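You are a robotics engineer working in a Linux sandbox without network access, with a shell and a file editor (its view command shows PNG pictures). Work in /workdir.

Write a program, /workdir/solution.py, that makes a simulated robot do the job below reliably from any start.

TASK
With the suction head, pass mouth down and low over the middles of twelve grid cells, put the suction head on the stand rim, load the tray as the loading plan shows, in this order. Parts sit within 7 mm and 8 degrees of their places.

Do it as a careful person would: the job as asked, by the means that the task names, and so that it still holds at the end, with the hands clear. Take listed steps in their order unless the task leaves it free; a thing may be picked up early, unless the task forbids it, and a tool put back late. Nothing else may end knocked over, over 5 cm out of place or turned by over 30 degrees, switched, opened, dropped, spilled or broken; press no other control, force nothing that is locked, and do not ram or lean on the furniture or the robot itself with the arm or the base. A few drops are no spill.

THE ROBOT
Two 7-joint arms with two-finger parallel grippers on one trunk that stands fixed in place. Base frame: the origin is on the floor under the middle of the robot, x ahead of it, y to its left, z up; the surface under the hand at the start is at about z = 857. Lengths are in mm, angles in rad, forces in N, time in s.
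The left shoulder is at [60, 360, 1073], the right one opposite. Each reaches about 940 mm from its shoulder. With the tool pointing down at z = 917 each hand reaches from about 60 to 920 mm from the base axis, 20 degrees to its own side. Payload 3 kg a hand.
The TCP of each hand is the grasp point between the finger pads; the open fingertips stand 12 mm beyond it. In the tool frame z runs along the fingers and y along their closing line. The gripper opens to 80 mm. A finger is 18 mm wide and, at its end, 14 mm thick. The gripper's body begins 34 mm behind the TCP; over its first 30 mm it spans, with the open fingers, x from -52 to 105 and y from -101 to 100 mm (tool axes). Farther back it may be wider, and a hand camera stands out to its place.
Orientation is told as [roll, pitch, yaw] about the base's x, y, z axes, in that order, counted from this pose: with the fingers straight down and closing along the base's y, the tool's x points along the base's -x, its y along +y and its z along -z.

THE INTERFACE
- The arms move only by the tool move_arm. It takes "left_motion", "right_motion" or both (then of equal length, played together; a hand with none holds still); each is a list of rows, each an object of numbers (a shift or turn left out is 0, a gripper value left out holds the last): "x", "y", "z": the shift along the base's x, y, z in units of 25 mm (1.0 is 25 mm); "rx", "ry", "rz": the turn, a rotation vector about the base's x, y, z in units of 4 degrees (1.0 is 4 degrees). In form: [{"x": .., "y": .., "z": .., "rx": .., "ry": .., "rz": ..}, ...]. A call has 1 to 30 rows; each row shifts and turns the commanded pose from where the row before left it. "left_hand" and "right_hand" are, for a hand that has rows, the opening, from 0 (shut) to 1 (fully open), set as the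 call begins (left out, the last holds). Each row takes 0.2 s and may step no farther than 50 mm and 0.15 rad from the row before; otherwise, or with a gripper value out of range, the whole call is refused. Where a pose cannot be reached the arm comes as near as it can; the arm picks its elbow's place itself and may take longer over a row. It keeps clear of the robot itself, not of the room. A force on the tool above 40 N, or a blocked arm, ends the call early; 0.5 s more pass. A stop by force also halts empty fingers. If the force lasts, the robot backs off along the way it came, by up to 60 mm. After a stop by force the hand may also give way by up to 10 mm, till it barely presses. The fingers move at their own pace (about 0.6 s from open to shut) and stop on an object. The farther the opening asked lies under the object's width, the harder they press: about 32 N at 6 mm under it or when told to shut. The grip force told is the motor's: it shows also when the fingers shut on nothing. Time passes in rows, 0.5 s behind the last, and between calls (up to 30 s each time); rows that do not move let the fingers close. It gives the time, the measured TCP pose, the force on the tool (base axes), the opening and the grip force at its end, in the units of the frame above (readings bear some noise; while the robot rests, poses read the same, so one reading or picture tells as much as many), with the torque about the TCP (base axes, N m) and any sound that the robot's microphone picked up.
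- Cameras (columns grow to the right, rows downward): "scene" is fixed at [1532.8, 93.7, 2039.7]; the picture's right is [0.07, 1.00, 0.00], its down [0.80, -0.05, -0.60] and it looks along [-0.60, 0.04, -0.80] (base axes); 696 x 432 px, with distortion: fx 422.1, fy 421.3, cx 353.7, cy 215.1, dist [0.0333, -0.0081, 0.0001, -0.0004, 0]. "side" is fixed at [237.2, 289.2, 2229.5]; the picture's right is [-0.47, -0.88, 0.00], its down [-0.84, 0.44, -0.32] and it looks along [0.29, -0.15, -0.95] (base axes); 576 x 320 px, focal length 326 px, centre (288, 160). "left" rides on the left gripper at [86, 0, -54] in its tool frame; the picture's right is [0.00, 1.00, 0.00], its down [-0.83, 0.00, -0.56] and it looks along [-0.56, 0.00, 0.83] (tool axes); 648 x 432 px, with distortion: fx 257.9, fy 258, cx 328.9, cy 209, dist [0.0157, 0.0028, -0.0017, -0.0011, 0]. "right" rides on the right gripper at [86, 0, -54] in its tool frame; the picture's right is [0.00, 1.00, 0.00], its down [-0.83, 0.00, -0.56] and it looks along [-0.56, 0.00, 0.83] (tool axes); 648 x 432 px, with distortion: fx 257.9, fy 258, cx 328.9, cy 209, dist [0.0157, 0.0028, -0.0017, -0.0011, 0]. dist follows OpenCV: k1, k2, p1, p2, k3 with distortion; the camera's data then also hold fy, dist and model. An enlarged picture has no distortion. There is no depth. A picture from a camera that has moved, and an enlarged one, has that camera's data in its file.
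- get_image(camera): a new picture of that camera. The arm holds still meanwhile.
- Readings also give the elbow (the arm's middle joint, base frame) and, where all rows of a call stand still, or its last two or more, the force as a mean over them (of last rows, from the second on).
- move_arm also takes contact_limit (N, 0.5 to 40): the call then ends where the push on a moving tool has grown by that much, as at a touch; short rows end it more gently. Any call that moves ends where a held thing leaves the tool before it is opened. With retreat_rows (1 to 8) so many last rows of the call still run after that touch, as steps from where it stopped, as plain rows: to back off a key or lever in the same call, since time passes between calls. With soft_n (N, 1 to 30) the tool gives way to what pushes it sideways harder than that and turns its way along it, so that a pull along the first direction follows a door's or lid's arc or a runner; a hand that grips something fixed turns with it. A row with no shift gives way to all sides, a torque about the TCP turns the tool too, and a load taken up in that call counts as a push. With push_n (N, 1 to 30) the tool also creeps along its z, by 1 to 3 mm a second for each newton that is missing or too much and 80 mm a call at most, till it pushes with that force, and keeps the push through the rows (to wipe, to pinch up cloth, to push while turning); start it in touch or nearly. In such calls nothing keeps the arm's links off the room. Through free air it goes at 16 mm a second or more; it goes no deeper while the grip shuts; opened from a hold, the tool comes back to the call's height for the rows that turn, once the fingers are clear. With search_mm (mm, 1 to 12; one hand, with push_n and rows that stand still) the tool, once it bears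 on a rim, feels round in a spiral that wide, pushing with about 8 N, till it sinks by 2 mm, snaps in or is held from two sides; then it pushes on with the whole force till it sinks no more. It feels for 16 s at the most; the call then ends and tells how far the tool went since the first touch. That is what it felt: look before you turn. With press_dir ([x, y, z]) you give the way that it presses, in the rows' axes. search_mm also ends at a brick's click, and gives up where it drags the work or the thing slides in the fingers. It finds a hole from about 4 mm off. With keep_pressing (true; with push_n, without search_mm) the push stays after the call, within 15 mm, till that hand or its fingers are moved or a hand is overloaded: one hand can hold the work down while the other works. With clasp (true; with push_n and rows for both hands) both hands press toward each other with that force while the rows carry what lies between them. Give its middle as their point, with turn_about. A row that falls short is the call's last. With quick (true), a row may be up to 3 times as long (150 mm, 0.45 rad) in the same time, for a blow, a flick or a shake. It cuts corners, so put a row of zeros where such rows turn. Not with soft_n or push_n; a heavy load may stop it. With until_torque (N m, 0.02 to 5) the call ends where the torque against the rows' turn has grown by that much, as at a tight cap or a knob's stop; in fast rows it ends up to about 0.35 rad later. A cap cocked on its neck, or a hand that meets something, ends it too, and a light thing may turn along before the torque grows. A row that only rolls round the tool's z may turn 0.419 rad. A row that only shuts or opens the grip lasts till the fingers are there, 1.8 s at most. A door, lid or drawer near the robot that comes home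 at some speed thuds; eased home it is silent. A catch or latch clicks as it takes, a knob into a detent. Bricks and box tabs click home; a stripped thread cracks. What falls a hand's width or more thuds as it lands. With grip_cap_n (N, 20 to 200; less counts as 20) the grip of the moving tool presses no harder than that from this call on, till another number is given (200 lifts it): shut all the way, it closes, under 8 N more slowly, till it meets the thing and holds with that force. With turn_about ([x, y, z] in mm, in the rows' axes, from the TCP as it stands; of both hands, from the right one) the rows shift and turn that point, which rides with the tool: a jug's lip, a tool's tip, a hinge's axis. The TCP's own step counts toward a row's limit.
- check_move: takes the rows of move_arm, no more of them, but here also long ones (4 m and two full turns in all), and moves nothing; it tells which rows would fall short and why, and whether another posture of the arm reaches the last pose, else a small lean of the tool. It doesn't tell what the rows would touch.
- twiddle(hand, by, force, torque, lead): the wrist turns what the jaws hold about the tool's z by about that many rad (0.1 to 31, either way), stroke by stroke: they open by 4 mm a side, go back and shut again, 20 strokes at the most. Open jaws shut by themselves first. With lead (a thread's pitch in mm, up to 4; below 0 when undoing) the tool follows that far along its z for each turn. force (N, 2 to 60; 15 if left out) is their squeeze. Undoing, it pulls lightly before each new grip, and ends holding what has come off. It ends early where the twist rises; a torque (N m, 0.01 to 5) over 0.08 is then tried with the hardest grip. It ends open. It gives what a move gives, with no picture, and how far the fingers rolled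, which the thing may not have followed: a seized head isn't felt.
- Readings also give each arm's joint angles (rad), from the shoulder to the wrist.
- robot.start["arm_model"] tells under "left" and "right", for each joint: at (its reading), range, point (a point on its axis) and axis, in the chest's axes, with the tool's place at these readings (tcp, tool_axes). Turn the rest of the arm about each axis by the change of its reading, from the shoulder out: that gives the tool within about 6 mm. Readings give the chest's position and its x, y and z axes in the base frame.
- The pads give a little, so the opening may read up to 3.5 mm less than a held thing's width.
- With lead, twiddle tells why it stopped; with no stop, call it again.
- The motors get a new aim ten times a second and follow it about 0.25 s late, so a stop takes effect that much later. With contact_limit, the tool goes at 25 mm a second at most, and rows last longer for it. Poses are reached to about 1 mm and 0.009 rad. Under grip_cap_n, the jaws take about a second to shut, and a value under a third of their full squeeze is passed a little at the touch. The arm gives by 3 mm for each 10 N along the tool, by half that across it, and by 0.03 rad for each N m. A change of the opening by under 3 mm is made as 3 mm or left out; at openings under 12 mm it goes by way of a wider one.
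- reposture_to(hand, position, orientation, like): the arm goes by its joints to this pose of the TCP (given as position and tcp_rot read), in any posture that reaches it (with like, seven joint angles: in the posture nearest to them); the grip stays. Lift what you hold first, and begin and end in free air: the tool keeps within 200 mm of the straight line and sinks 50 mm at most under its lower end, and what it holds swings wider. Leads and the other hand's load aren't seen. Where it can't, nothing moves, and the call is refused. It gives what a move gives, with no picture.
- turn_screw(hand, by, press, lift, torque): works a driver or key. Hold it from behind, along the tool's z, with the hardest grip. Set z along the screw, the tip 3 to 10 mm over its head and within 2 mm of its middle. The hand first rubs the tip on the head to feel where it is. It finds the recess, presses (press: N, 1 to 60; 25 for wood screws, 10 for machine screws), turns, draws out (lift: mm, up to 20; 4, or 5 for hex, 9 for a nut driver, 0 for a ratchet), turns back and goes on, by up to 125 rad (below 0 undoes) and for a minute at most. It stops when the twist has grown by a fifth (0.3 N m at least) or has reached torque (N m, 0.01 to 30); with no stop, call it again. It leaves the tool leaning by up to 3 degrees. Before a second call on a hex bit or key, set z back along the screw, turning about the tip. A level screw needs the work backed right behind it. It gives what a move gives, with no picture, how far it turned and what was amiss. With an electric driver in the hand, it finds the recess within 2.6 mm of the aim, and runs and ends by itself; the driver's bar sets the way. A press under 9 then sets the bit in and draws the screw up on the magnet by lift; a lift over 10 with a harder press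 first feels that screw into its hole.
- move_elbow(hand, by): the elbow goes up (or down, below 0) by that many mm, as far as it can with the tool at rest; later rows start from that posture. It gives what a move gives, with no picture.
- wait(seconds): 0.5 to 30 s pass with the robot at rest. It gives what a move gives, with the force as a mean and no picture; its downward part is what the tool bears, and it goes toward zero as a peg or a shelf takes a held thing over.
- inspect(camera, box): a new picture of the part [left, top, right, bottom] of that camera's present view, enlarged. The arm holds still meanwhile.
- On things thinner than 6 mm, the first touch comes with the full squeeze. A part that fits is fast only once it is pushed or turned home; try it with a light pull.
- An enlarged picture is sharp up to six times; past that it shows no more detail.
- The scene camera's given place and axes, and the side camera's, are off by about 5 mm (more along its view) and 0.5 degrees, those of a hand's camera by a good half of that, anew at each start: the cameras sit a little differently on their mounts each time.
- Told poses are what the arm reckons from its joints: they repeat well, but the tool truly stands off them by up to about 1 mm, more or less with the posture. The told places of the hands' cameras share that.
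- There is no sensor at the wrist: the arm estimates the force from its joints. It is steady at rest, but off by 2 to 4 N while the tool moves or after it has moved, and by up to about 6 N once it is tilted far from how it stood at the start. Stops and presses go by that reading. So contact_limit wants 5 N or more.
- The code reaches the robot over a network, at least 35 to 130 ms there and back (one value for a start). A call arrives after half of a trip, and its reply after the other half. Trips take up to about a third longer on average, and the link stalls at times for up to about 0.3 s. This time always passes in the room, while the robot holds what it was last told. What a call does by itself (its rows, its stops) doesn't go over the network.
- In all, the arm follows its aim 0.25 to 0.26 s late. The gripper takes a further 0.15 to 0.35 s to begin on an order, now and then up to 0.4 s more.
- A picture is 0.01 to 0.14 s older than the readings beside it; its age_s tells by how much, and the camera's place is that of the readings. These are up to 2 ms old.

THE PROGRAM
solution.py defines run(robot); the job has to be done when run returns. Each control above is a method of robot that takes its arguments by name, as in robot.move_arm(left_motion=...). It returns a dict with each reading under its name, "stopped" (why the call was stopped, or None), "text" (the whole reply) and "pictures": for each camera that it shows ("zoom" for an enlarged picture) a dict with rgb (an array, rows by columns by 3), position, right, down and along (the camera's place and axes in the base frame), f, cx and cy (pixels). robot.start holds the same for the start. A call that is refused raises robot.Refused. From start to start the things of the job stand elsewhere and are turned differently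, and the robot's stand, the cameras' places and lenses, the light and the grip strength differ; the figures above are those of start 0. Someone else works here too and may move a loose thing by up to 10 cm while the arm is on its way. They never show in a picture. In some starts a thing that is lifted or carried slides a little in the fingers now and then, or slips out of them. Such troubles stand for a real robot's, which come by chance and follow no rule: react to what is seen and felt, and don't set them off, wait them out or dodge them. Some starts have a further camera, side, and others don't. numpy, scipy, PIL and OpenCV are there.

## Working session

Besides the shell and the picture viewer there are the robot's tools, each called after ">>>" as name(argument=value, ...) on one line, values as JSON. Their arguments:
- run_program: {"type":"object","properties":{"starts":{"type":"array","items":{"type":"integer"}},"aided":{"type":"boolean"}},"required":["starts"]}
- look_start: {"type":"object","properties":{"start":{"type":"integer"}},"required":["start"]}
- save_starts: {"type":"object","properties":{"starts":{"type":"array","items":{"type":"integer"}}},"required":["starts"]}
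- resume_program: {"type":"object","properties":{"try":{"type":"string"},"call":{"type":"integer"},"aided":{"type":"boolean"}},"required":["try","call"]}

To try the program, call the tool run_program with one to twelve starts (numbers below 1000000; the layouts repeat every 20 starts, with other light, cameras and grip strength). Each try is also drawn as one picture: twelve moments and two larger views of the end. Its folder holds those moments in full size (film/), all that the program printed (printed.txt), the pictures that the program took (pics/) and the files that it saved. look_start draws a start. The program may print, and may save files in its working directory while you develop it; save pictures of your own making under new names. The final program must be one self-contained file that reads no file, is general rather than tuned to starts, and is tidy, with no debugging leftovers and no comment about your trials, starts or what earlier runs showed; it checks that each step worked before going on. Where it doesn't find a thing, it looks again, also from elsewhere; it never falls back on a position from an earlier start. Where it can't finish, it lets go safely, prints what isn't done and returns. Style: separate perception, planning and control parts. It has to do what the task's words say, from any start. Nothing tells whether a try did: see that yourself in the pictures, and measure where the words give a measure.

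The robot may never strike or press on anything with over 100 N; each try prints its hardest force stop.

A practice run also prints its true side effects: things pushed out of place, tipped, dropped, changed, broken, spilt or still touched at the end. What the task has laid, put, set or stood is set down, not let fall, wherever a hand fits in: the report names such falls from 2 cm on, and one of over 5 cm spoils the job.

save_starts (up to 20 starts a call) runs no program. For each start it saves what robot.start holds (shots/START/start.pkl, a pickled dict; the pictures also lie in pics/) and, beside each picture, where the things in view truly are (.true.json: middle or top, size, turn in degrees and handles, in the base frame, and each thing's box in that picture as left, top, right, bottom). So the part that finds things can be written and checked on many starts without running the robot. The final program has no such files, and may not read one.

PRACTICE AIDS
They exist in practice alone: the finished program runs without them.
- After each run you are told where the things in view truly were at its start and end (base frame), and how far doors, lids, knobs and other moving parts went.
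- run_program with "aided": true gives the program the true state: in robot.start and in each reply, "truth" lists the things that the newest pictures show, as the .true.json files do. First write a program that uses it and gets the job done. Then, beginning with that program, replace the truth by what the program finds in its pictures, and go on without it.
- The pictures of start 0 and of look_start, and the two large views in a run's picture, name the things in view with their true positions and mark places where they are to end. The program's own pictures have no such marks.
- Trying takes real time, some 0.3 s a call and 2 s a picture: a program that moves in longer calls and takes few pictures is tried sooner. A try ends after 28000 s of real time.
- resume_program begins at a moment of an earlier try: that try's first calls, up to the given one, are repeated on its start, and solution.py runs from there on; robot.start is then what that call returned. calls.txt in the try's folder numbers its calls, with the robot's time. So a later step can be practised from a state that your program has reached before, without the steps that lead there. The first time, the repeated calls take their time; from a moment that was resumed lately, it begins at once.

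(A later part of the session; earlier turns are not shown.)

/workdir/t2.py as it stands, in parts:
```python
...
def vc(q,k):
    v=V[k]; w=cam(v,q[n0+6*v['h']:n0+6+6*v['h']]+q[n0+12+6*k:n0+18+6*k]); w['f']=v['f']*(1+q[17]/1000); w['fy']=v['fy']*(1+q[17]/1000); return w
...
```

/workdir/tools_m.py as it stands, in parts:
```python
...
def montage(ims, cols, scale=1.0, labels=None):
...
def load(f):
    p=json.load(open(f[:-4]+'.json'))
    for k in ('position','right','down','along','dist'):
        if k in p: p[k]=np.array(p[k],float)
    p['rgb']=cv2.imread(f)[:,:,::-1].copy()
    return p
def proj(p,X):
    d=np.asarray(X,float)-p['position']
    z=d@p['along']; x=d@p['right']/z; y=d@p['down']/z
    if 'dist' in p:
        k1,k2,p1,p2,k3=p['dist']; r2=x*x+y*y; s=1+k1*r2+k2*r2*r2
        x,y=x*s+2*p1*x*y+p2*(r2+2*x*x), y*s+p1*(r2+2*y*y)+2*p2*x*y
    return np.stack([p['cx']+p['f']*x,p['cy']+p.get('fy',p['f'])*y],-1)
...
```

```bash
cd /workdir && ls && cat devlib.py tools_m.py mon.py && cat body.py && ls runs
```

```text
body.py
devlib.py
mon.py
pics
runs
shots
solution.py
start0
t1.py
t2.py
t3.py
t4.py
t5.py
t6.py
tools_m.py
v
import numpy as np, cv2
from scipy.spatial.transform import Rotation as Rot
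R0=np.diag([-1.,1,-1])
def toolR(rpy): return Rot.from_euler('xyz',rpy).as_matrix()@R0
def lean(az,tilt,flip=True):
    R=Rot.from_euler('z',az).as_matrix()@Rot.from_euler('y',-tilt).as_matrix()@R0
    return R@Rot.from_euler('z',np.pi).as_matrix() if flip else R
def project(p,X):
    d=np.array(X,float)-p['position']
    z=d@p['along']; return p['cx']+p['f']*(d@p['right'])/z, p['cy']+p['f']*(d@p['down'])/z
class B:
    def __init__(s,robot): s.r=robot; s.st=robot.start
    def pose(s,h): return np.array(s.st[h+'_position']),toolR(s.st[h+'_tcp_rot'])
    def go(s,h,pos,R=None,step=40,**kw):
        p0,Ra=s.pose(h); R=Ra if R is None else R
        d=np.array(pos)-p0; rv=Rot.from_matrix(R@Ra.T).as_rotvec()
        n=int(min(30,max(1,np.ceil(np.linalg.norm(d)/step),np.ceil(np.linalg.norm(rv)/0.12))))
        rows=[dict(x=d[0]/n/25,y=d[1]/n/25,z=d[2]/n/25,rx=np.degrees(rv[0])/n/4,ry=np.degrees(rv[1])/n/4,rz=np.degrees(rv[2])/n/4)]*n
        s.st=s.r.move_arm(**{h+'_motion':rows},**kw); s.show(h); return s.st
    def show(s,h):
        t=s.st; print(h,t[h+'_position'],t[h+'_tcp_rot'],'F',t[h+'_contact_force'],'gap',t[h+'_finger_gap'],t[h+'_finger_force'],'q',t[h+'_joint angles'],t['stopped'],[l for l in t['text'].split('\n') if 'reach' in l or 'sound' in l])
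    def roll(s,h,a):
        n=int(np.ceil(abs(a)/0.4)); z=s.pose(h)[1][:,2]*np.degrees(a)/n/4
        s.st=s.r.move_arm(**{h+'_motion':[dict(rx=z[0],ry=z[1],rz=z[2])]*n}); s.show(h)
    def grip(s,h,o,**kw):
        s.st=s.r.move_arm(**{h+'_motion':[{}]*3,h+'_hand':o},**kw); s.show(h)
    def img(s,c): return s.r.get_image(camera=c)['pictures'][c]
    def zoom(s,c,box): return s.r.inspect(camera=c,box=[int(b) for b in box])['pictures']['zoom']
import cv2, numpy as np, pickle, json, glob
def montage(ims, cols, scale=1.0, labels=None):
    ims=[cv2.resize(i,None,fx=scale,fy=scale,interpolation=cv2.INTER_AREA if scale<1 else cv2.INTER_CUBIC) if scale!=1 else i.copy() for i in ims]
    h=max(i.shape[0] for i in ims); w=max(i.shape[1] for i in ims)
    rows=(len(ims)+cols-1)//cols
    out=np.zeros((rows*h,cols*w,3),np.uint8)
    for k,i in enumerate(ims):
        if i.ndim==2: i=cv2.cvtColor(i,cv2.COLOR_GRAY2BGR)
        if labels: cv2.putText(i,str(labels[k]),(4,16),0,0.55,(0,0,255),2)
        out[k//cols*h:k//cols*h+i.shape[0],k%cols*w:k%cols*w+i.shape[1]]=i
    return out
def load(f):
    p=json.load(open(f[:-4]+'.json'))
    for k in ('position','right','down','along','dist'):
        if k in p: p[k]=np.array(p[k],float)
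    p['rgb']=cv2.imread(f)[:,:,::-1].copy()
    return p
def proj(p,X):
    d=np.asarray(X,float)-p['position']
    z=d@p['along']; x=d@p['right']/z; y=d@p['down']/z
    if 'dist' in p:
        k1,k2,p1,p2,k3=p['dist']; r2=x*x+y*y; s=1+k1*r2+k2*r2*r2
        x,y=x*s+2*p1*x*y+p2*(r2+2*x*x), y*s+p1*(r2+2*y*y)+2*p2*x*y
    return np.stack([p['cx']+p['f']*x,p['cy']+p.get('fy',p['f'])*y],-1)
def rect(p,cx,cy,z,hx,hy,s):
    xs=cx+hx-np.arange(int(2*hx*s))/s; ys=cy+hy-np.arange(int(2*hy*s))/s
    X=np.stack(np.broadcast_arrays(xs[:,None],ys[None,:],z),-1)
    uv=proj(p,X).astype(np.float32)
    return cv2.remap(p['rgb'][:,:,::-1],uv[...,0],uv[...,1],cv2.INTER_CUBIC)
def things(s):
    T={}
    for f in glob.glob(f'shots/{s}/pics/*.true.json'):
        for t in json.load(open(f))['things']: T[(t['name'],tuple(t.get('centre',t.get('top'))))]=t
    return list(T.values())
def gridy(s): return [t for t in things(s) if 'grid' in t['name']][0]['centre'][1]
import sys
from tools_m import *
d=sorted(glob.glob('runs/*'))[-1] if sys.argv[1]=='last' else glob.glob('runs/'+sys.argv[1]+'*')[0]
fs=sorted(glob.glob(d+'/pics/*.png')); fs=[f for f in fs if '/000' not in f]
a=int(sys.argv[2]) if len(sys.argv)>2 else 0; n=int(sys.argv[3]) if len(sys.argv)>3 else 9
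cols=int(sys.argv[4]) if len(sys.argv)>4 else 3; sc=float(sys.argv[5]) if len(sys.argv)>5 else 1
print(d,len(fs)); fs=fs[a:a+n]
cv2.imwrite('v/a.png',montage([cv2.imread(f) for f in fs],cols,sc,[f.split('/')[-1][:-4] for f in fs]))
def run(robot):
    b=B(robot); T=robot.start['truth']
    show=b.show
    b.show=lambda h:(show(h) if b.st['stopped'] and 'as was asked' not in b.st['stopped'] or 'sound' in b.st['text'] or 'reach' in b.st['text'] else None)
    g=[t for t in T if 'grid' in t['name']][0]['centre']; gy=g[1]
    al=[t['centre'] for t in T if 'blank' in t['name']]
    b.go('right',[400,-500,1150])
    b.go('left',[560,300,1150]); b.roll('left',3.14); b.grip('left',0.65)
    def see(near,tag):
        r=robot.get_image(camera='left'); c=[t for t in r['truth'] if 'blank' in t['name']]
        if not c: print(tag,'none'); return None
        t=min(c,key=lambda t:np.linalg.norm(np.array(t['centre'])-near))
        print(tag,'t',b.st['time_s'],(np.array(t['centre'])-near).round(1),t['tilt'],'gap',b.st['left_finger_gap'],b.st['left_finger_force'],b.st['left_contact_force'])
        return np.array(t['centre'])
    cells=[(x,gy+y) for y in (-32.5,32,97) for x in (771.5,704,636.5)]
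    rad=lambda p:np.arctan2(p[1]-360,p[0]-60)
    for p,c in zip(al,cells):
        p=np.array(p)
        if p[1]>gy+560: continue
        R=lean(rad(p),0.5)
        b.go('left',[*b.pose('left')[0][:2],1020]); b.go('left',p+[0,0,110],R); q=see(p,'LOOK')
        if q is None: continue
        p=q
        b.go('left',p+[0,0,29],R); b.grip('left',0); b.go('left',p+[0,0,105],R)
        pass
        c=np.array([*c,0]); R=lean(rad(c),0.5)
        b.go('left',c+[0,0,1005],R); b.go('left',c+[0,0,915],R); see(b.pose('left')[0]-[0,0,29],'  above')
        b.go('left',c+[0,0,856],R,step=15); print('  z',b.pose('left')[0][2])
        b.grip('left',0.65); b.go('left',c+[0,0,930],R)
002_start0
003_start0
004_start0
005_start0
006_start0
007_start0
008_start0
009_start1
009_start2
009_start3
009_start5
009_start6
009_start7
010_start1
011_start10
011_start11
011_start2
011_start3
011_start5
011_start7
011_start8
011_start9
```

View /workdir/start0/pics/000_scene.png

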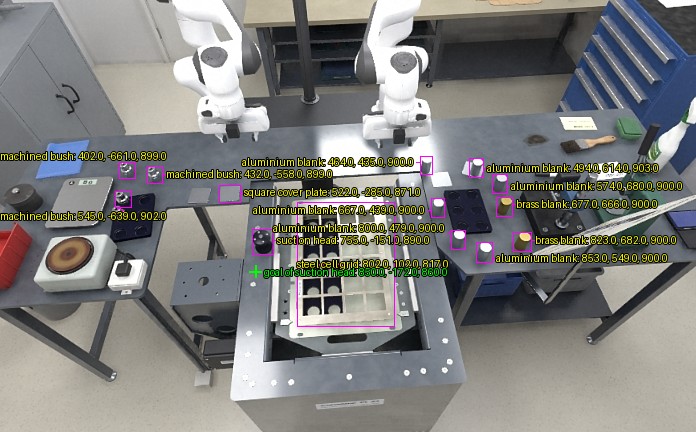

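```bash
cd /workdir && cat t2.py && python3 -c "
import pickle
s=pickle.load(open('shots/0/start.pkl','rb'))
print(s.keys())
import pprint
pprint.pprint(s['arm_model'])
"
```

```text
from tools_m import *
from scipy.spatial.transform import Rotation as Rot
from scipy.optimize import least_squares
fs=sorted(glob.glob('runs/006*/pics/0*.png'))[4:]
V=[load(f) for f in fs]
for v,f in zip(V,fs): v['g']=cv2.GaussianBlur(cv2.cvtColor(v['rgb'],cv2.COLOR_RGB2GRAY).astype(np.float32),(0,0),0.8); v['h']=int('right' in f)
def cam(v,m):
    R=np.array([v['right'],v['down'],v['along']]); U,_,W=np.linalg.svd(R); R=U@W
    w=dict(v); w['position']=v['position']+m[3:]@R; R=Rot.from_rotvec(m[:3]/1000).as_matrix()@R
    w['right'],w['down'],w['along']=R; return w
names='x y z yaw px py hw r dz nx ny fx fy bias hwy npx npy fs'.split(); n0=len(names)
p0=np.array([800,102,840,0,65,63,28,18.5,-45,0,0,0,0,0,28,65,63,0]+[0]*12+[0]*6*len(V),float)
ii,jj=np.meshgrid(range(6),(2,3)); ii=ii.ravel(); jj=jj.ravel()
def model(p):
    x,y,z,yaw,px,py,hw,r,dz,nx,ny,fx,fy,bias,hwy,npx,npy,_=p[:n0]
    P=[];N=[];K=[]
    c=np.c_[(ii-2.5)*px,(1.5-jj)*py,0*ii]
    for n in ((1,0,0),(-1,0,0),(0,1,0),(0,-1,0)):
        n=np.array(n); t=np.array([-n[1],n[0],0])
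        for s in (-20,-10,0,10,20): P.append(c+(hw if n[0] else hwy)*n+s*t); N.append(0*c+n); K+=[0]*12
    o=np.where((ii<3)[:,None],[nx-1.5*px,ny-py,dz],[fx+1.5*px,fy-py,dz])+np.c_[(ii%3-1)*npx,(2.5-jj)*npy,0*ii]
    for a in np.arange(24)*np.pi/12:
        n=np.array([np.cos(a),np.sin(a),0]); P.append(o+r*n); N.append(0*c-n); K+=[1]*12
    R=Rot.from_euler('z',yaw/1000).as_matrix()
    return np.concatenate(P)@R.T+[x,y,z],np.concatenate(N)@R.T,np.array(K)
p=p0.copy()
def vc(q,k):
    v=V[k]; w=cam(v,q[n0+6*v['h']:n0+6+6*v['h']]+q[n0+12+6*k:n0+18+6*k]); w['f']=v['f']*(1+q[17]/1000); w['fy']=v['fy']*(1+q[17]/1000); return w
for rng in (5,4,2.5,1.5,1.0):
    P,N,K=model(p); obs=[]
    for kk,v in enumerate(V):
        w=vc(p,kk); a=proj(w,P); T=np.cross([0,0,1],N); t=proj(w,P+T)-a; t/=np.linalg.norm(t,axis=1)[:,None]
        n=np.c_[-t[:,1],t[:,0]]; sc=((proj(w,P+N)-a)*n).sum(1); n*=np.sign(sc)[:,None]; sc=abs(sc)
        S=np.linspace(-1,1,41); Q=a[:,None]+n[:,None]*(S[None,:]*(rng*sc+1)[:,None])[...,None]
        f=lambda Q: cv2.remap(v['g'],(Q[...,0]-.5).astype(np.float32),(Q[...,1]-.5).astype(np.float32),cv2.INTER_CUBIC,borderValue=np.nan)
        G=np.nan_to_num(f(Q+n[:,None])-f(Q-n[:,None]),nan=-999); k=G.argmax(1); i=np.arange(len(P))
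        ok=(G[i,k]>35)&(k>0)&(k<40)&(G.min(1)>-900)&((P-w['position'])@w['along']>30)
        d=w['position']-P; d/=d[:,2:3]
        ok&=np.where(K==1,(d*N).sum(1)>-0.02,(d*N).sum(1)>-0.05)
        obs.append((ok,Q[i,k],n,sc))
    def res(q):
        P,_,_=model(q); out=[]
        for k,(ok,e,n,sc) in enumerate(obs):
            out.append((((proj(vc(q,k),P[ok])-e[ok])*n[ok]).sum(1)-q[13]))
        return np.concatenate(out+[q[n0:n0+12]/30,[q[13]/5],q[n0+12:]/3])
    r=least_squares(res,p,loss='soft_l1',f_scale=0.3,max_nfev=15); p=r.x
    print(rng,len(r.fun),np.median(abs(r.fun)).round(3),dict(zip(names,p.round(2).tolist())),p[n0:n0+12].round(2))
print(p[n0+12:].reshape(-1,6).round(1))
dict_keys(['stopped', 'text', 'time_s', 'left_position', 'left_tcp_rot', 'left_contact_force', 'left_ft_torque', 'left_finger_gap', 'left_finger_force', 'left_joint angles', 'left_elbow', 'right_position', 'right_tcp_rot', 'right_contact_force', 'right_ft_torque', 'right_finger_gap', 'right_finger_force', 'right_joint angles', 'right_elbow', 'chest position', 'chest axes', 'pictures', 'arm_model'])
{'left': {'at': [0.09634, -0.10088, 0.0363, 2.02842, 0.00489, 1.2158, 0.1316],
          'axis': [[0.0, 0.0, -1.0],
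                   [0.0962, 0.9954, 0.0],
                   [0.1003, -0.0097, -0.9949],
                   [0.1321, 0.9912, 0.0037],
                   [-0.929, 0.1225, 0.3492],
                   [0.1304, 0.9915, -0.0009],
                   [0.0018, 0.0007, 1.0]],
          'point': [[60.0, 360.0, 0.0],
                    [60.0, 360.0, 0.0],
                    [28.3, 363.1, 314.4],
                    [109.7, 352.2, 322.7],
                    [494.9, 301.0, 265.9],
                    [494.9, 301.0, 265.9],
                    [582.0, 289.5, 158.8]],
          'range': [[-2.86234, 2.86234],
                    [-1.72788, 1.72788],
                    [-2.86234, 2.86234],
                    [0.10472, 3.03687],
                    [-2.86234, 2.86234],
                    [-0.57596, 3.12414],
                    [-3.64774, 2.07694]],
          'slides': [False, False, False, False, False, False, False],
          'tcp': [581.8, 289.4, 58.8],
          'tool_axes': [[-1.0, -0.0009, 0.0018],
                        [-0.0009, 1.0, -0.0007],
                        [-0.0018, -0.0007, -1.0]]},
 'right': {'at': [0.21712,
                  -0.21066,
                  0.11938,
                  2.14169,
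                  0.02653,
                  1.20916,
                  0.32498],
           'axis': [[0.0, 0.0, 1.0],
                    [-0.2155, 0.9765, 0.0],
                    [-0.2043, -0.0451, 0.9779],
                    [-0.3276, 0.9445, -0.0249],
                    [0.8866, 0.2982, -0.3536],
                    [-0.3189, 0.9478, -0.0001],
                    [0.0002, 0.0, -1.0]],
           'point': [[60.0, -360.0, 0.0],
                     [60.0, -360.0, 0.0],
                     [-4.5, -374.2, 309.0],
                     [71.6, -347.4, 326.1],
                     [438.9, -221.5, 267.5],
                     [438.9, -221.5, 267.5],
                     [522.4, -193.4, 160.5]],
           'range': [[-2.86234, 2.86234],
                     [-1.72788, 1.72788],
                     [-2.86234, 2.86234],
                     [0.10472, 3.03687],
                     [-2.86234, 2.86234],
                     [-0.57596, 3.12414],
                     [-3.64774, 2.07694]],
           'slides': [False, False, False, False, False, False, False],
           'tcp': [522.4, -193.4, 60.5],
           'tool_axes': [[-1.0, 0.0005, -0.0002],
                         [0.0005, 1.0, 0.0],
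                         [0.0002, 0.0, -1.0]]}}
```

```bash
cd /workdir && python3 mon.py 002 0 12 3 0.8 && cp v/a.png v/r1.png && python3 mon.py 007 0 12 3 0.8 && cp v/a.png v/r2.png; cat shots/0/pics/000_scene.true.json | head -c 3000
```

```text
runs/002_start0 9
runs/007_start0 11
{"time_s": 0.0, "things": [{"name": "suction head", "centre": [755.0, -151.0, 890.0], "size": [57.0, 57.0, 60.0], "yaw": 169.0, "tilt": 0, "foot_top_z": [860.0, 920.0], "box": [252, 229, 273, 254]}, {"name": "steel cell grid", "centre": [802.0, 102.0, 817.0], "size": [290.0, 448.0, 45.0], "yaw": -90.0, "tilt": 0, "foot_top_z": [795.0, 840.0], "box": [297, 202, 394, 326]}, {"name": "stand rim", "top": [850.0, -172.0, 860.0], "size": [72.0, 480.0], "yaw": -90.0}, {"name": "aluminium blank", "centre": [800.0, 479.0, 900.0], "size": [35.0, 35.0, 60.0], "yaw": 169.0, "tilt": 0, "foot_top_z": [870.0, 930.0], "box": [451, 230, 465, 249]}, {"name": "aluminium blank", "centre": [667.0, 439.0, 900.0], "size": [35.0, 35.0, 60.0], "yaw": -84.0, "tilt": 0, "foot_top_z": [870.0, 930.0], "box": [431, 198, 444, 217]}, {"name": "aluminium blank", "centre": [574.0, 680.0, 900.0], "size": [35.0, 35.0, 60.0], "yaw": 132.0, "tilt": 0, "foot_top_z": [870.0, 930.0], "box": [492, 174, 507, 193]}, {"name": "aluminium blank", "centre": [464.0, 435.0, 900.0], "size": [35.0, 35.0, 60.0], "yaw": -41.0, "tilt": 0, "foot_top_z": [870.0, 930.0], "box": [420, 156, 432, 174]}, {"name": "aluminium blank", "centre": [853.0, 549.0, 900.0], "size": [35.0, 35.0, 60.0], "yaw": -76.0, "tilt": 0, "foot_top_z": [870.0, 930.0], "box": [476, 242, 492, 262]}, {"name": "aluminium blank", "centre": [494.0, 614.0, 903.0], "size": [35.0, 35.0, 60.0], "yaw": 13.0, "tilt": 0, "foot_top_z": [873.0, 933.0], "box": [469, 158, 483, 177]}, {"name":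 "brass blank", "centre": [677.0, 666.0, 900.0], "size": [35.0, 35.0, 60.0], "yaw": 61.0, "tilt": 0, "foot_top_z": [870.0, 930.0], "box": [496, 197, 512, 216]}, {"name": "brass blank", "centre": [823.0, 682.0, 900.0], "size": [35.0, 35.0, 60.0], "yaw": -18.0, "tilt": 0, "foot_top_z": [870.0, 930.0], "box": [513, 232, 531, 251]}, {"name": "machined bush", "centre": [545.0, -639.0, 902.0], "size": [35.0, 35.0, 58.0], "yaw": -83.0, "tilt": 0, "foot_top_z": [873.0, 931.0], "box": [115, 191, 131, 207]}, {"name": "machined bush", "centre": [432.0, -558.0, 899.0], "size": [35.0, 35.0, 58.0], "yaw": 163.0, "tilt": 0, "foot_top_z": [870.0, 928.0], "box": [147, 166, 162, 183]}, {"name": "machined bush", "centre": [402.0, -661.0, 899.0], "size": [35.0, 35.0, 58.0], "yaw": 58.0, "tilt": 0, "foot_top_z": [870.0, 928.0], "box": [119, 162, 135, 178]}, {"name": "square cover plate", "centre": [522.0, -285.0, 871.0], "size": [70.0, 70.0, 3.0], "yaw": -89.0, "tilt": 0, "foot_top_z": [870.0, 873.0], "box": [219, 185, 240, 202]}, {"name": "vent button", "centre": [755.0, -151.0, 922.0], "handles": [[755.0, -151.0, 925.0]], "moves": "slides", "axis": [0.0, 0.0, -1.0], "now": -0.0, "shut_open": [0.0, 3.0]}]}
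```

View /workdir/v/r1.png

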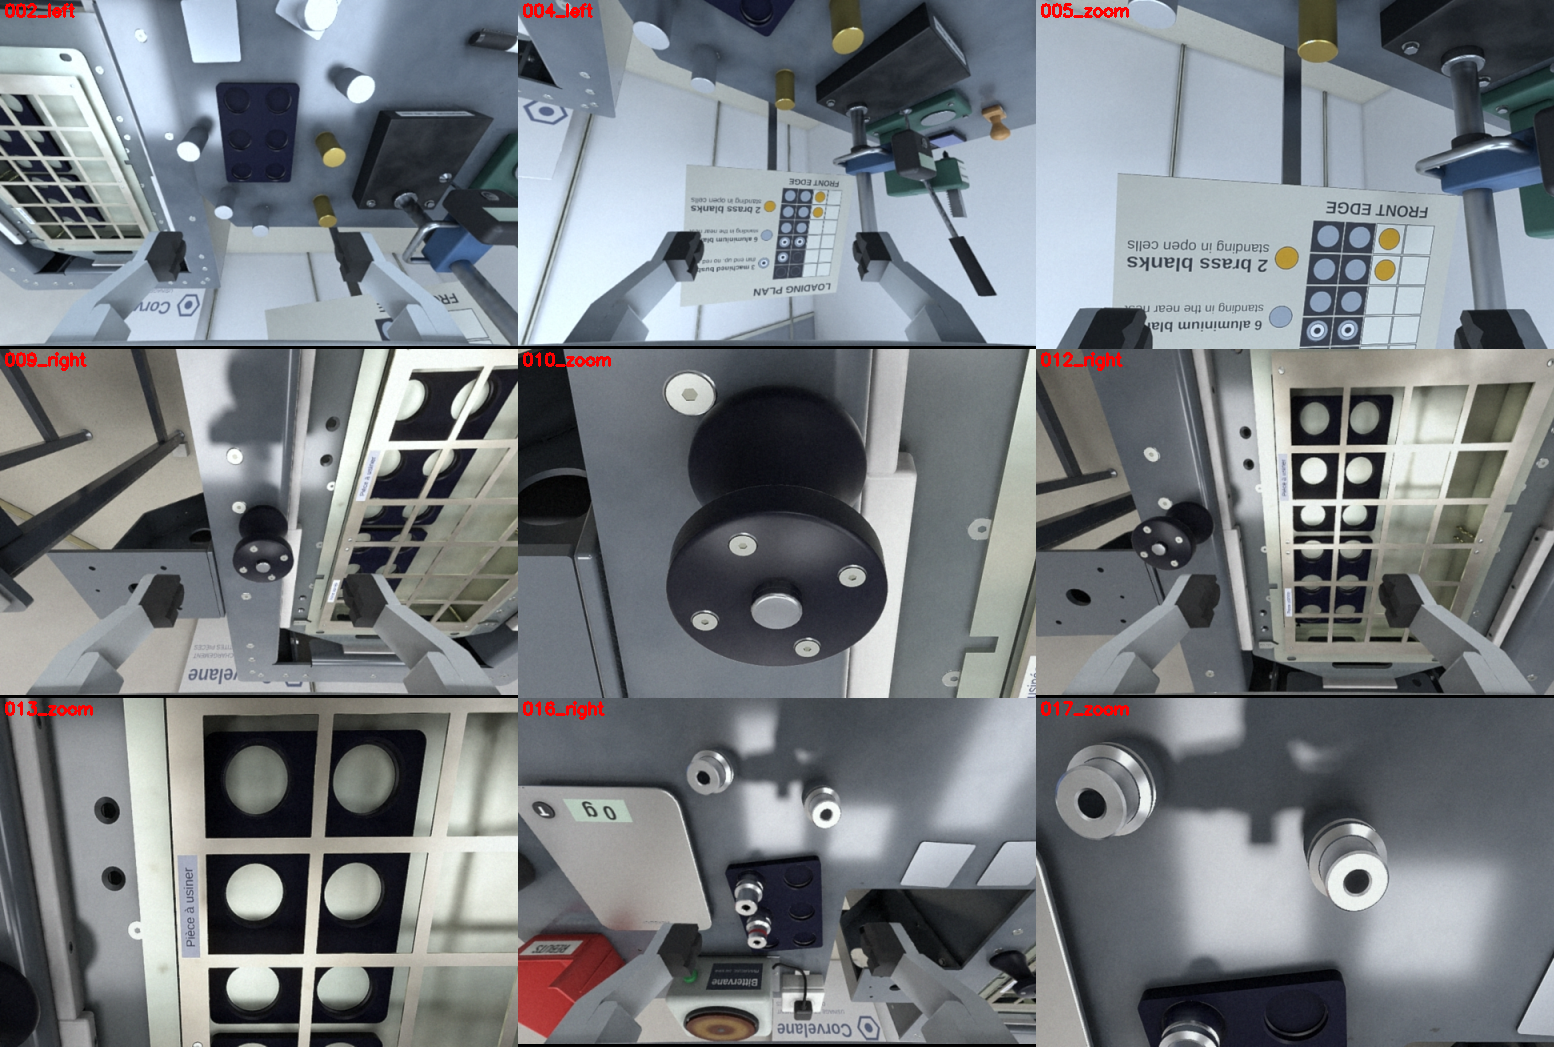

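View /workdir/v/r2.png

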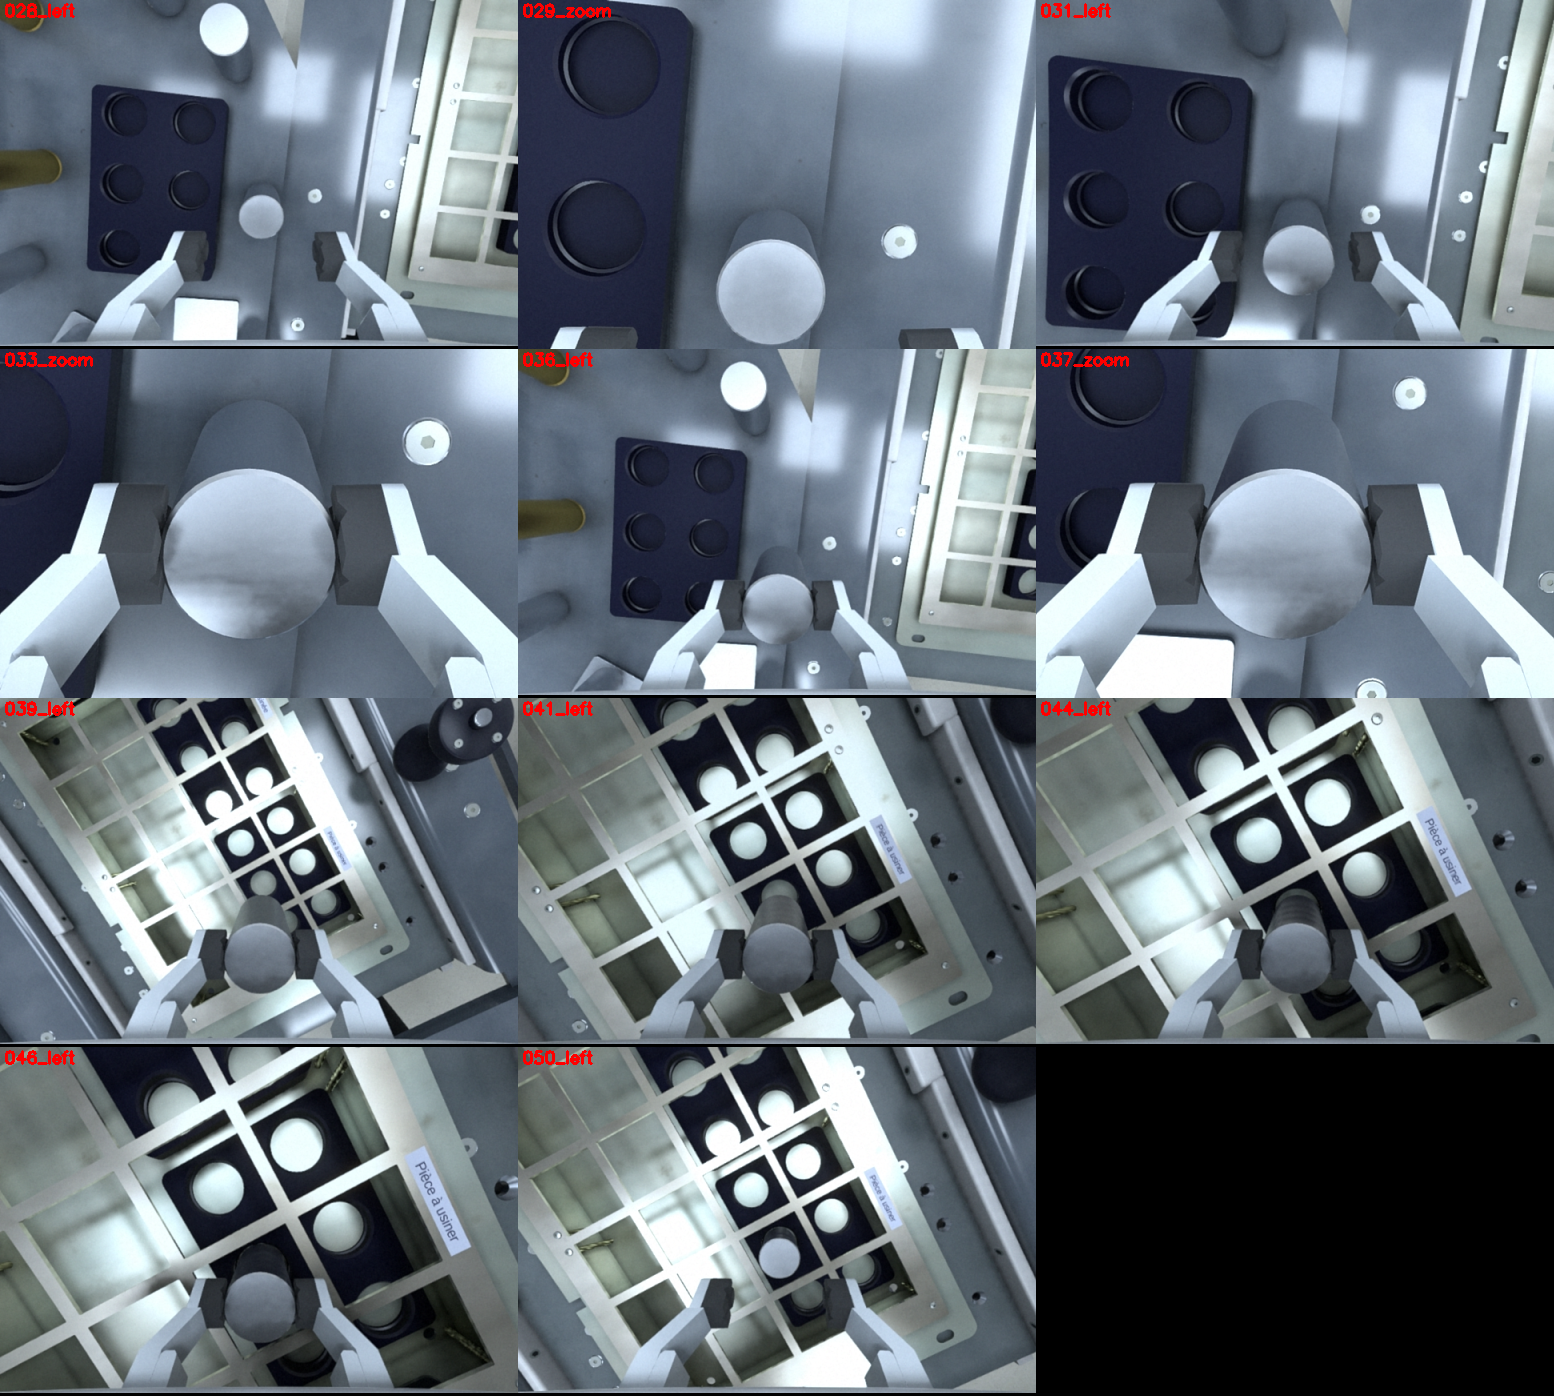

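```bash
cd /workdir && cat runs/007_start0/calls.txt | sed -n 25,40p | cut -c1-150; cat runs/007_start0/pics/033_zoom.json; echo; cat runs/007_start0/pics/031_left.json; echo; python3 -c "
from tools_m import *
a=cv2.imread('shots/0/pics/000_left.png')[270:432,60:330]; b=cv2.imread('runs/007_start0/pics/031_left.png')[270:432,60:330]
c=cv2.imread('shots/0/pics/000_left.png')[270:432,330:600]; d=cv2.imread('runs/007_start0/pics/031_left.png')[270:432,330:600]
cv2.imwrite('v/a.png',montage([a,c,b,d],2,3))
"; ls runs/004*/pics runs/005*/pics | grep png | tr '\n' ' '
```

```text
25 41.0 s move_arm
26 41.1 s get_image
27 42.7 s move_arm
28 42.8 s inspect
29 43.8 s move_arm
30 43.9 s get_image
31 44.0 s inspect
32 46.6 s move_arm
33 46.7 s get_image
34 47.9 s move_arm
35 48.0 s get_image
36 49.0 s move_arm
37 49.0 s get_image
38 53.0 s move_arm
39 53.1 s get_image
40 54.5 s move_arm
{"position": [715.9, 444.5, 1016.3], "right": [0.1034, -0.9947, -0.0019], "down": [-0.9904, -0.1032, 0.0927], "along": [-0.0924, -0.0077, -0.9957], "f": 628.9, "cx": 320.9, "cy": -26.9, "age_s": 0.053}
{"position": [716.1, 445.9, 1016.4], "right": [0.1042, -0.9946, -0.002], "down": [-0.9903, -0.1039, 0.0923], "along": [-0.092, -0.0077, -0.9958], "f": 257.9, "cx": 328.9, "cy": 209.0, "fy": 258.0, "dist": [0.0157, 0.0028, -0.0017, -0.0011, 0], "model": "radial", "age_s": 0.033}
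000_left.png 000_right.png 000_scene.png 000_side.png 010_left.png 011_zoom.png 013_left.png 015_left.png 018_left.png 020_left.png 023_scene.png 024_zoom.png 025_side.png 026_zoom.png 000_left.png 000_right.png 000_scene.png 000_side.png 006_left.png 007_zoom.png 008_left.png 009_zoom.png 011_left.png 012_zoom.png 017_right.png 018_zoom.png 022_right.png 023_zoom.png 026_right.png 027_zoom.png 032_right.png 033_zoom.png 035_right.png 036_zoom.png 
```

View /workdir/v/a.png

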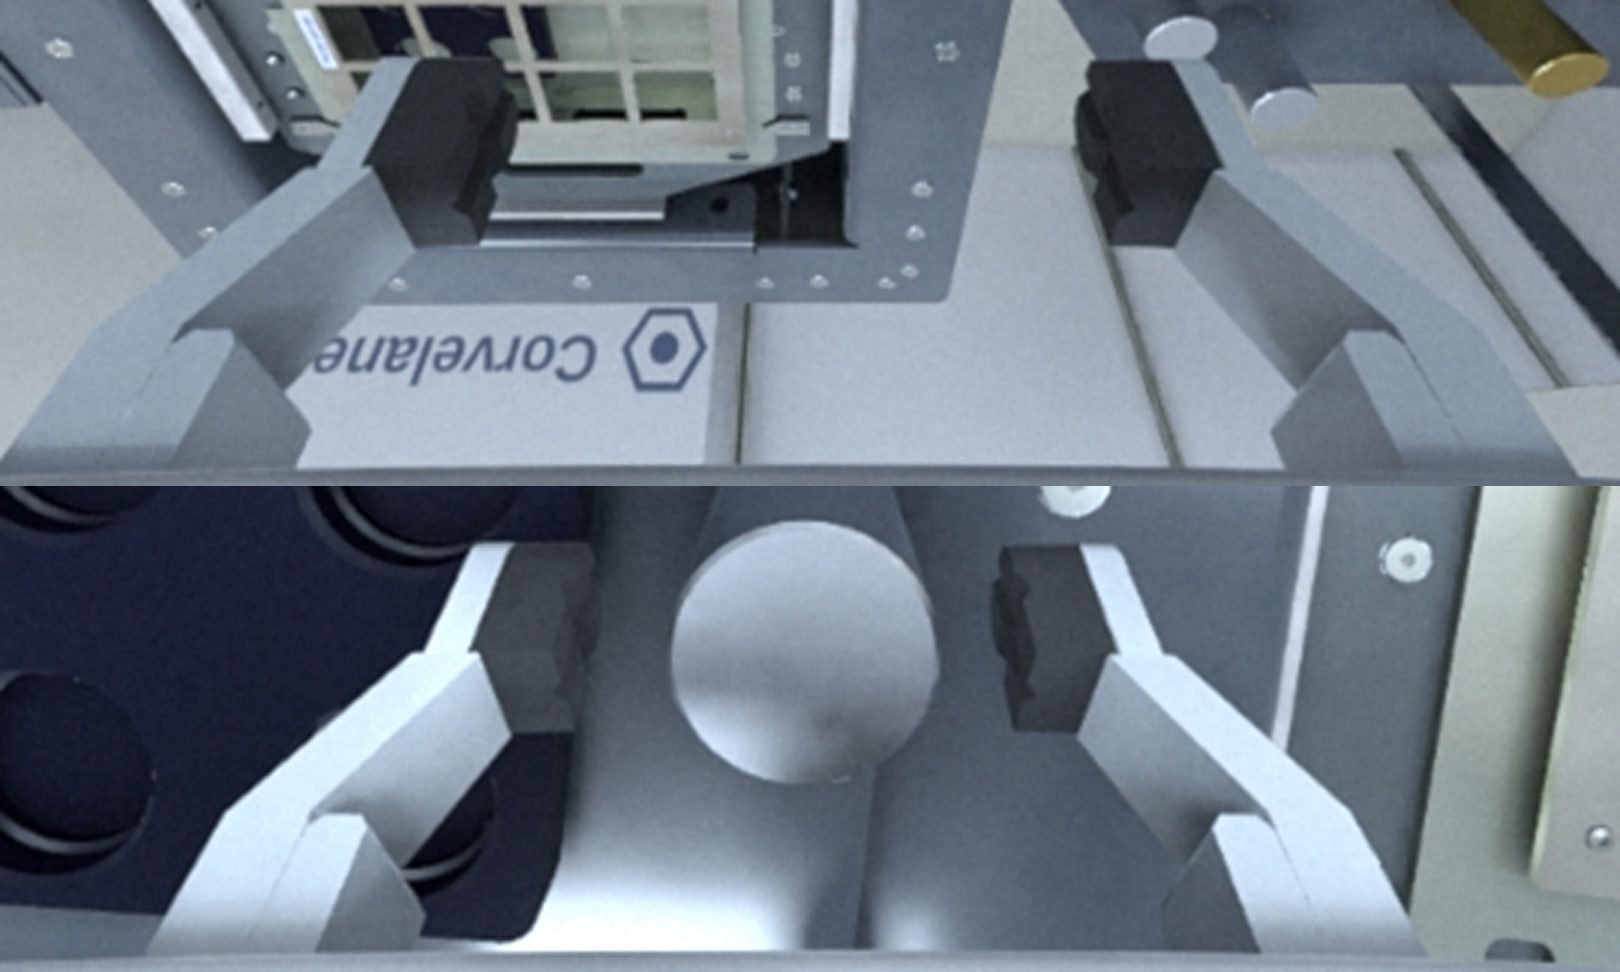

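```bash
cd /workdir && sed -e 's/return np.concatenate(out+\[/return np.concatenate(out+[[(q[2]-840)*100],/' t2.py > t2b.py && cat >> t2b.py <<'E'
pickle.dump((p,n0),open('cal0.pkl','wb'))
ims=[]
acc=[];
for k,v in enumerate(V):
    w=vc(p,k); xs=802+240-np.arange(960)/2; ys=102+260-np.arange(1040)/2
    X=np.stack(np.broadcast_arrays(xs[:,None],ys[None,:],840.),-1); uv=(proj(w,X)-.5).astype(np.float32)
    im=cv2.remap(v['rgb'][:,:,::-1].astype(np.float32),uv[...,0],uv[...,1],cv2.INTER_CUBIC,borderValue=(np.nan,)*3)
    im[uv[...,1]>280]=np.nan; im[(X-w['position'])@w['along']<60]=np.nan
    acc.append(im)
m=np.nanmedian(np.array(acc),0); cv2.imwrite('v/a.png',np.nan_to_num(m).clip(0,255).astype(np.uint8))
E
python3 t2b.py 2>&1 | grep -v Warn | head -12
```

```text
5 2789 0.275 {'x': 801.53, 'y': 99.06, 'z': 839.94, 'yaw': -0.02, 'px': 64.96, 'py': 63.74, 'hw': 28.67, 'r': 17.88, 'dz': -45.33, 'nx': -0.12, 'ny': 1.33, 'fx': -0.61, 'fy': 1.49, 'bias': 0.47, 'hwy': 28.58, 'npx': 66.35, 'npy': 63.97, 'fs': 0.34} [-1.44 -0.39  0.65  1.4  -3.44 -2.96  0.37  0.63 -0.95 -0.86  1.73  3.17]
4 3606 0.155 {'x': 801.47, 'y': 98.98, 'z': 840.0, 'yaw': 0.4, 'px': 64.99, 'py': 63.72, 'hw': 28.64, 'r': 18.34, 'dz': -44.86, 'nx': -0.01, 'ny': 1.37, 'fx': -0.65, 'fy': 1.4, 'bias': 0.52, 'hwy': 28.61, 'npx': 66.55, 'npy': 64.2, 'fs': 0.23} [-2.46 -0.62  1.7   1.46 -3.21 -3.76  0.69  1.7  -2.3  -0.65  1.84  3.43]
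2.5 3629 0.118 {'x': 802.04, 'y': 98.79, 'z': 840.0, 'yaw': -2.02, 'px': 65.18, 'py': 63.76, 'hw': 28.53, 'r': 18.62, 'dz': -44.94, 'nx': 0.04, 'ny': 1.45, 'fx': -0.61, 'fy': 1.44, 'bias': 0.27, 'hwy': 28.37, 'npx': 66.73, 'npy': 64.35, 'fs': -0.18} [-6.25 -0.38 -0.27  1.79 -2.54 -4.2   0.    6.1  -5.42 -0.01  2.13  3.36]
1.5 3626 0.126 {'x': 802.12, 'y': 98.8, 'z': 840.0, 'yaw': -2.43, 'px': 65.23, 'py': 63.78, 'hw': 28.58, 'r': 18.63, 'dz': -44.95, 'nx': 0.04, 'ny': 1.46, 'fx': -0.65, 'fy': 1.46, 'bias': 0.27, 'hwy': 28.37, 'npx': 66.77, 'npy': 64.37, 'fs': -0.72} [-6.29 -0.42 -0.75  1.76 -2.53 -4.18 -0.18  6.36 -5.8   0.02  2.17  3.38]
1.0 3622 0.118 {'x': 802.1, 'y': 98.78, 'z': 840.0, 'yaw': -2.55, 'px': 65.21, 'py': 63.76, 'hw': 28.59, 'r': 18.61, 'dz': -44.97, 'nx': 0.04, 'ny': 1.45, 'fx': -0.65, 'fy': 1.45, 'bias': 0.29, 'hwy': 28.39, 'npx': 66.75, 'npy': 64.36, 'fs': -0.73} [-6.08 -0.45 -0.83  1.72 -2.62 -4.12 -0.29  6.37 -5.87  0.03  2.18  3.45]
[[ 0.7 -0.  -0.3 -0.9  1.6  0.7]
 [ 1.   0.3  0.  -1.3  1.4  0. ]
 [ 0.6 -0.4 -0.5 -0.5  0.6  0.7]
 [-0.6  0.1  0.3  0.2  0.6  0.2]
 [-0.4  0.5  0.3  0.9  0.1 -0. ]
 [-1.1  0.   0.2  0.4 -0.8  0.3]
 [-0.3  0.4 -0.2  0.3 -1.5 -1. ]
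```

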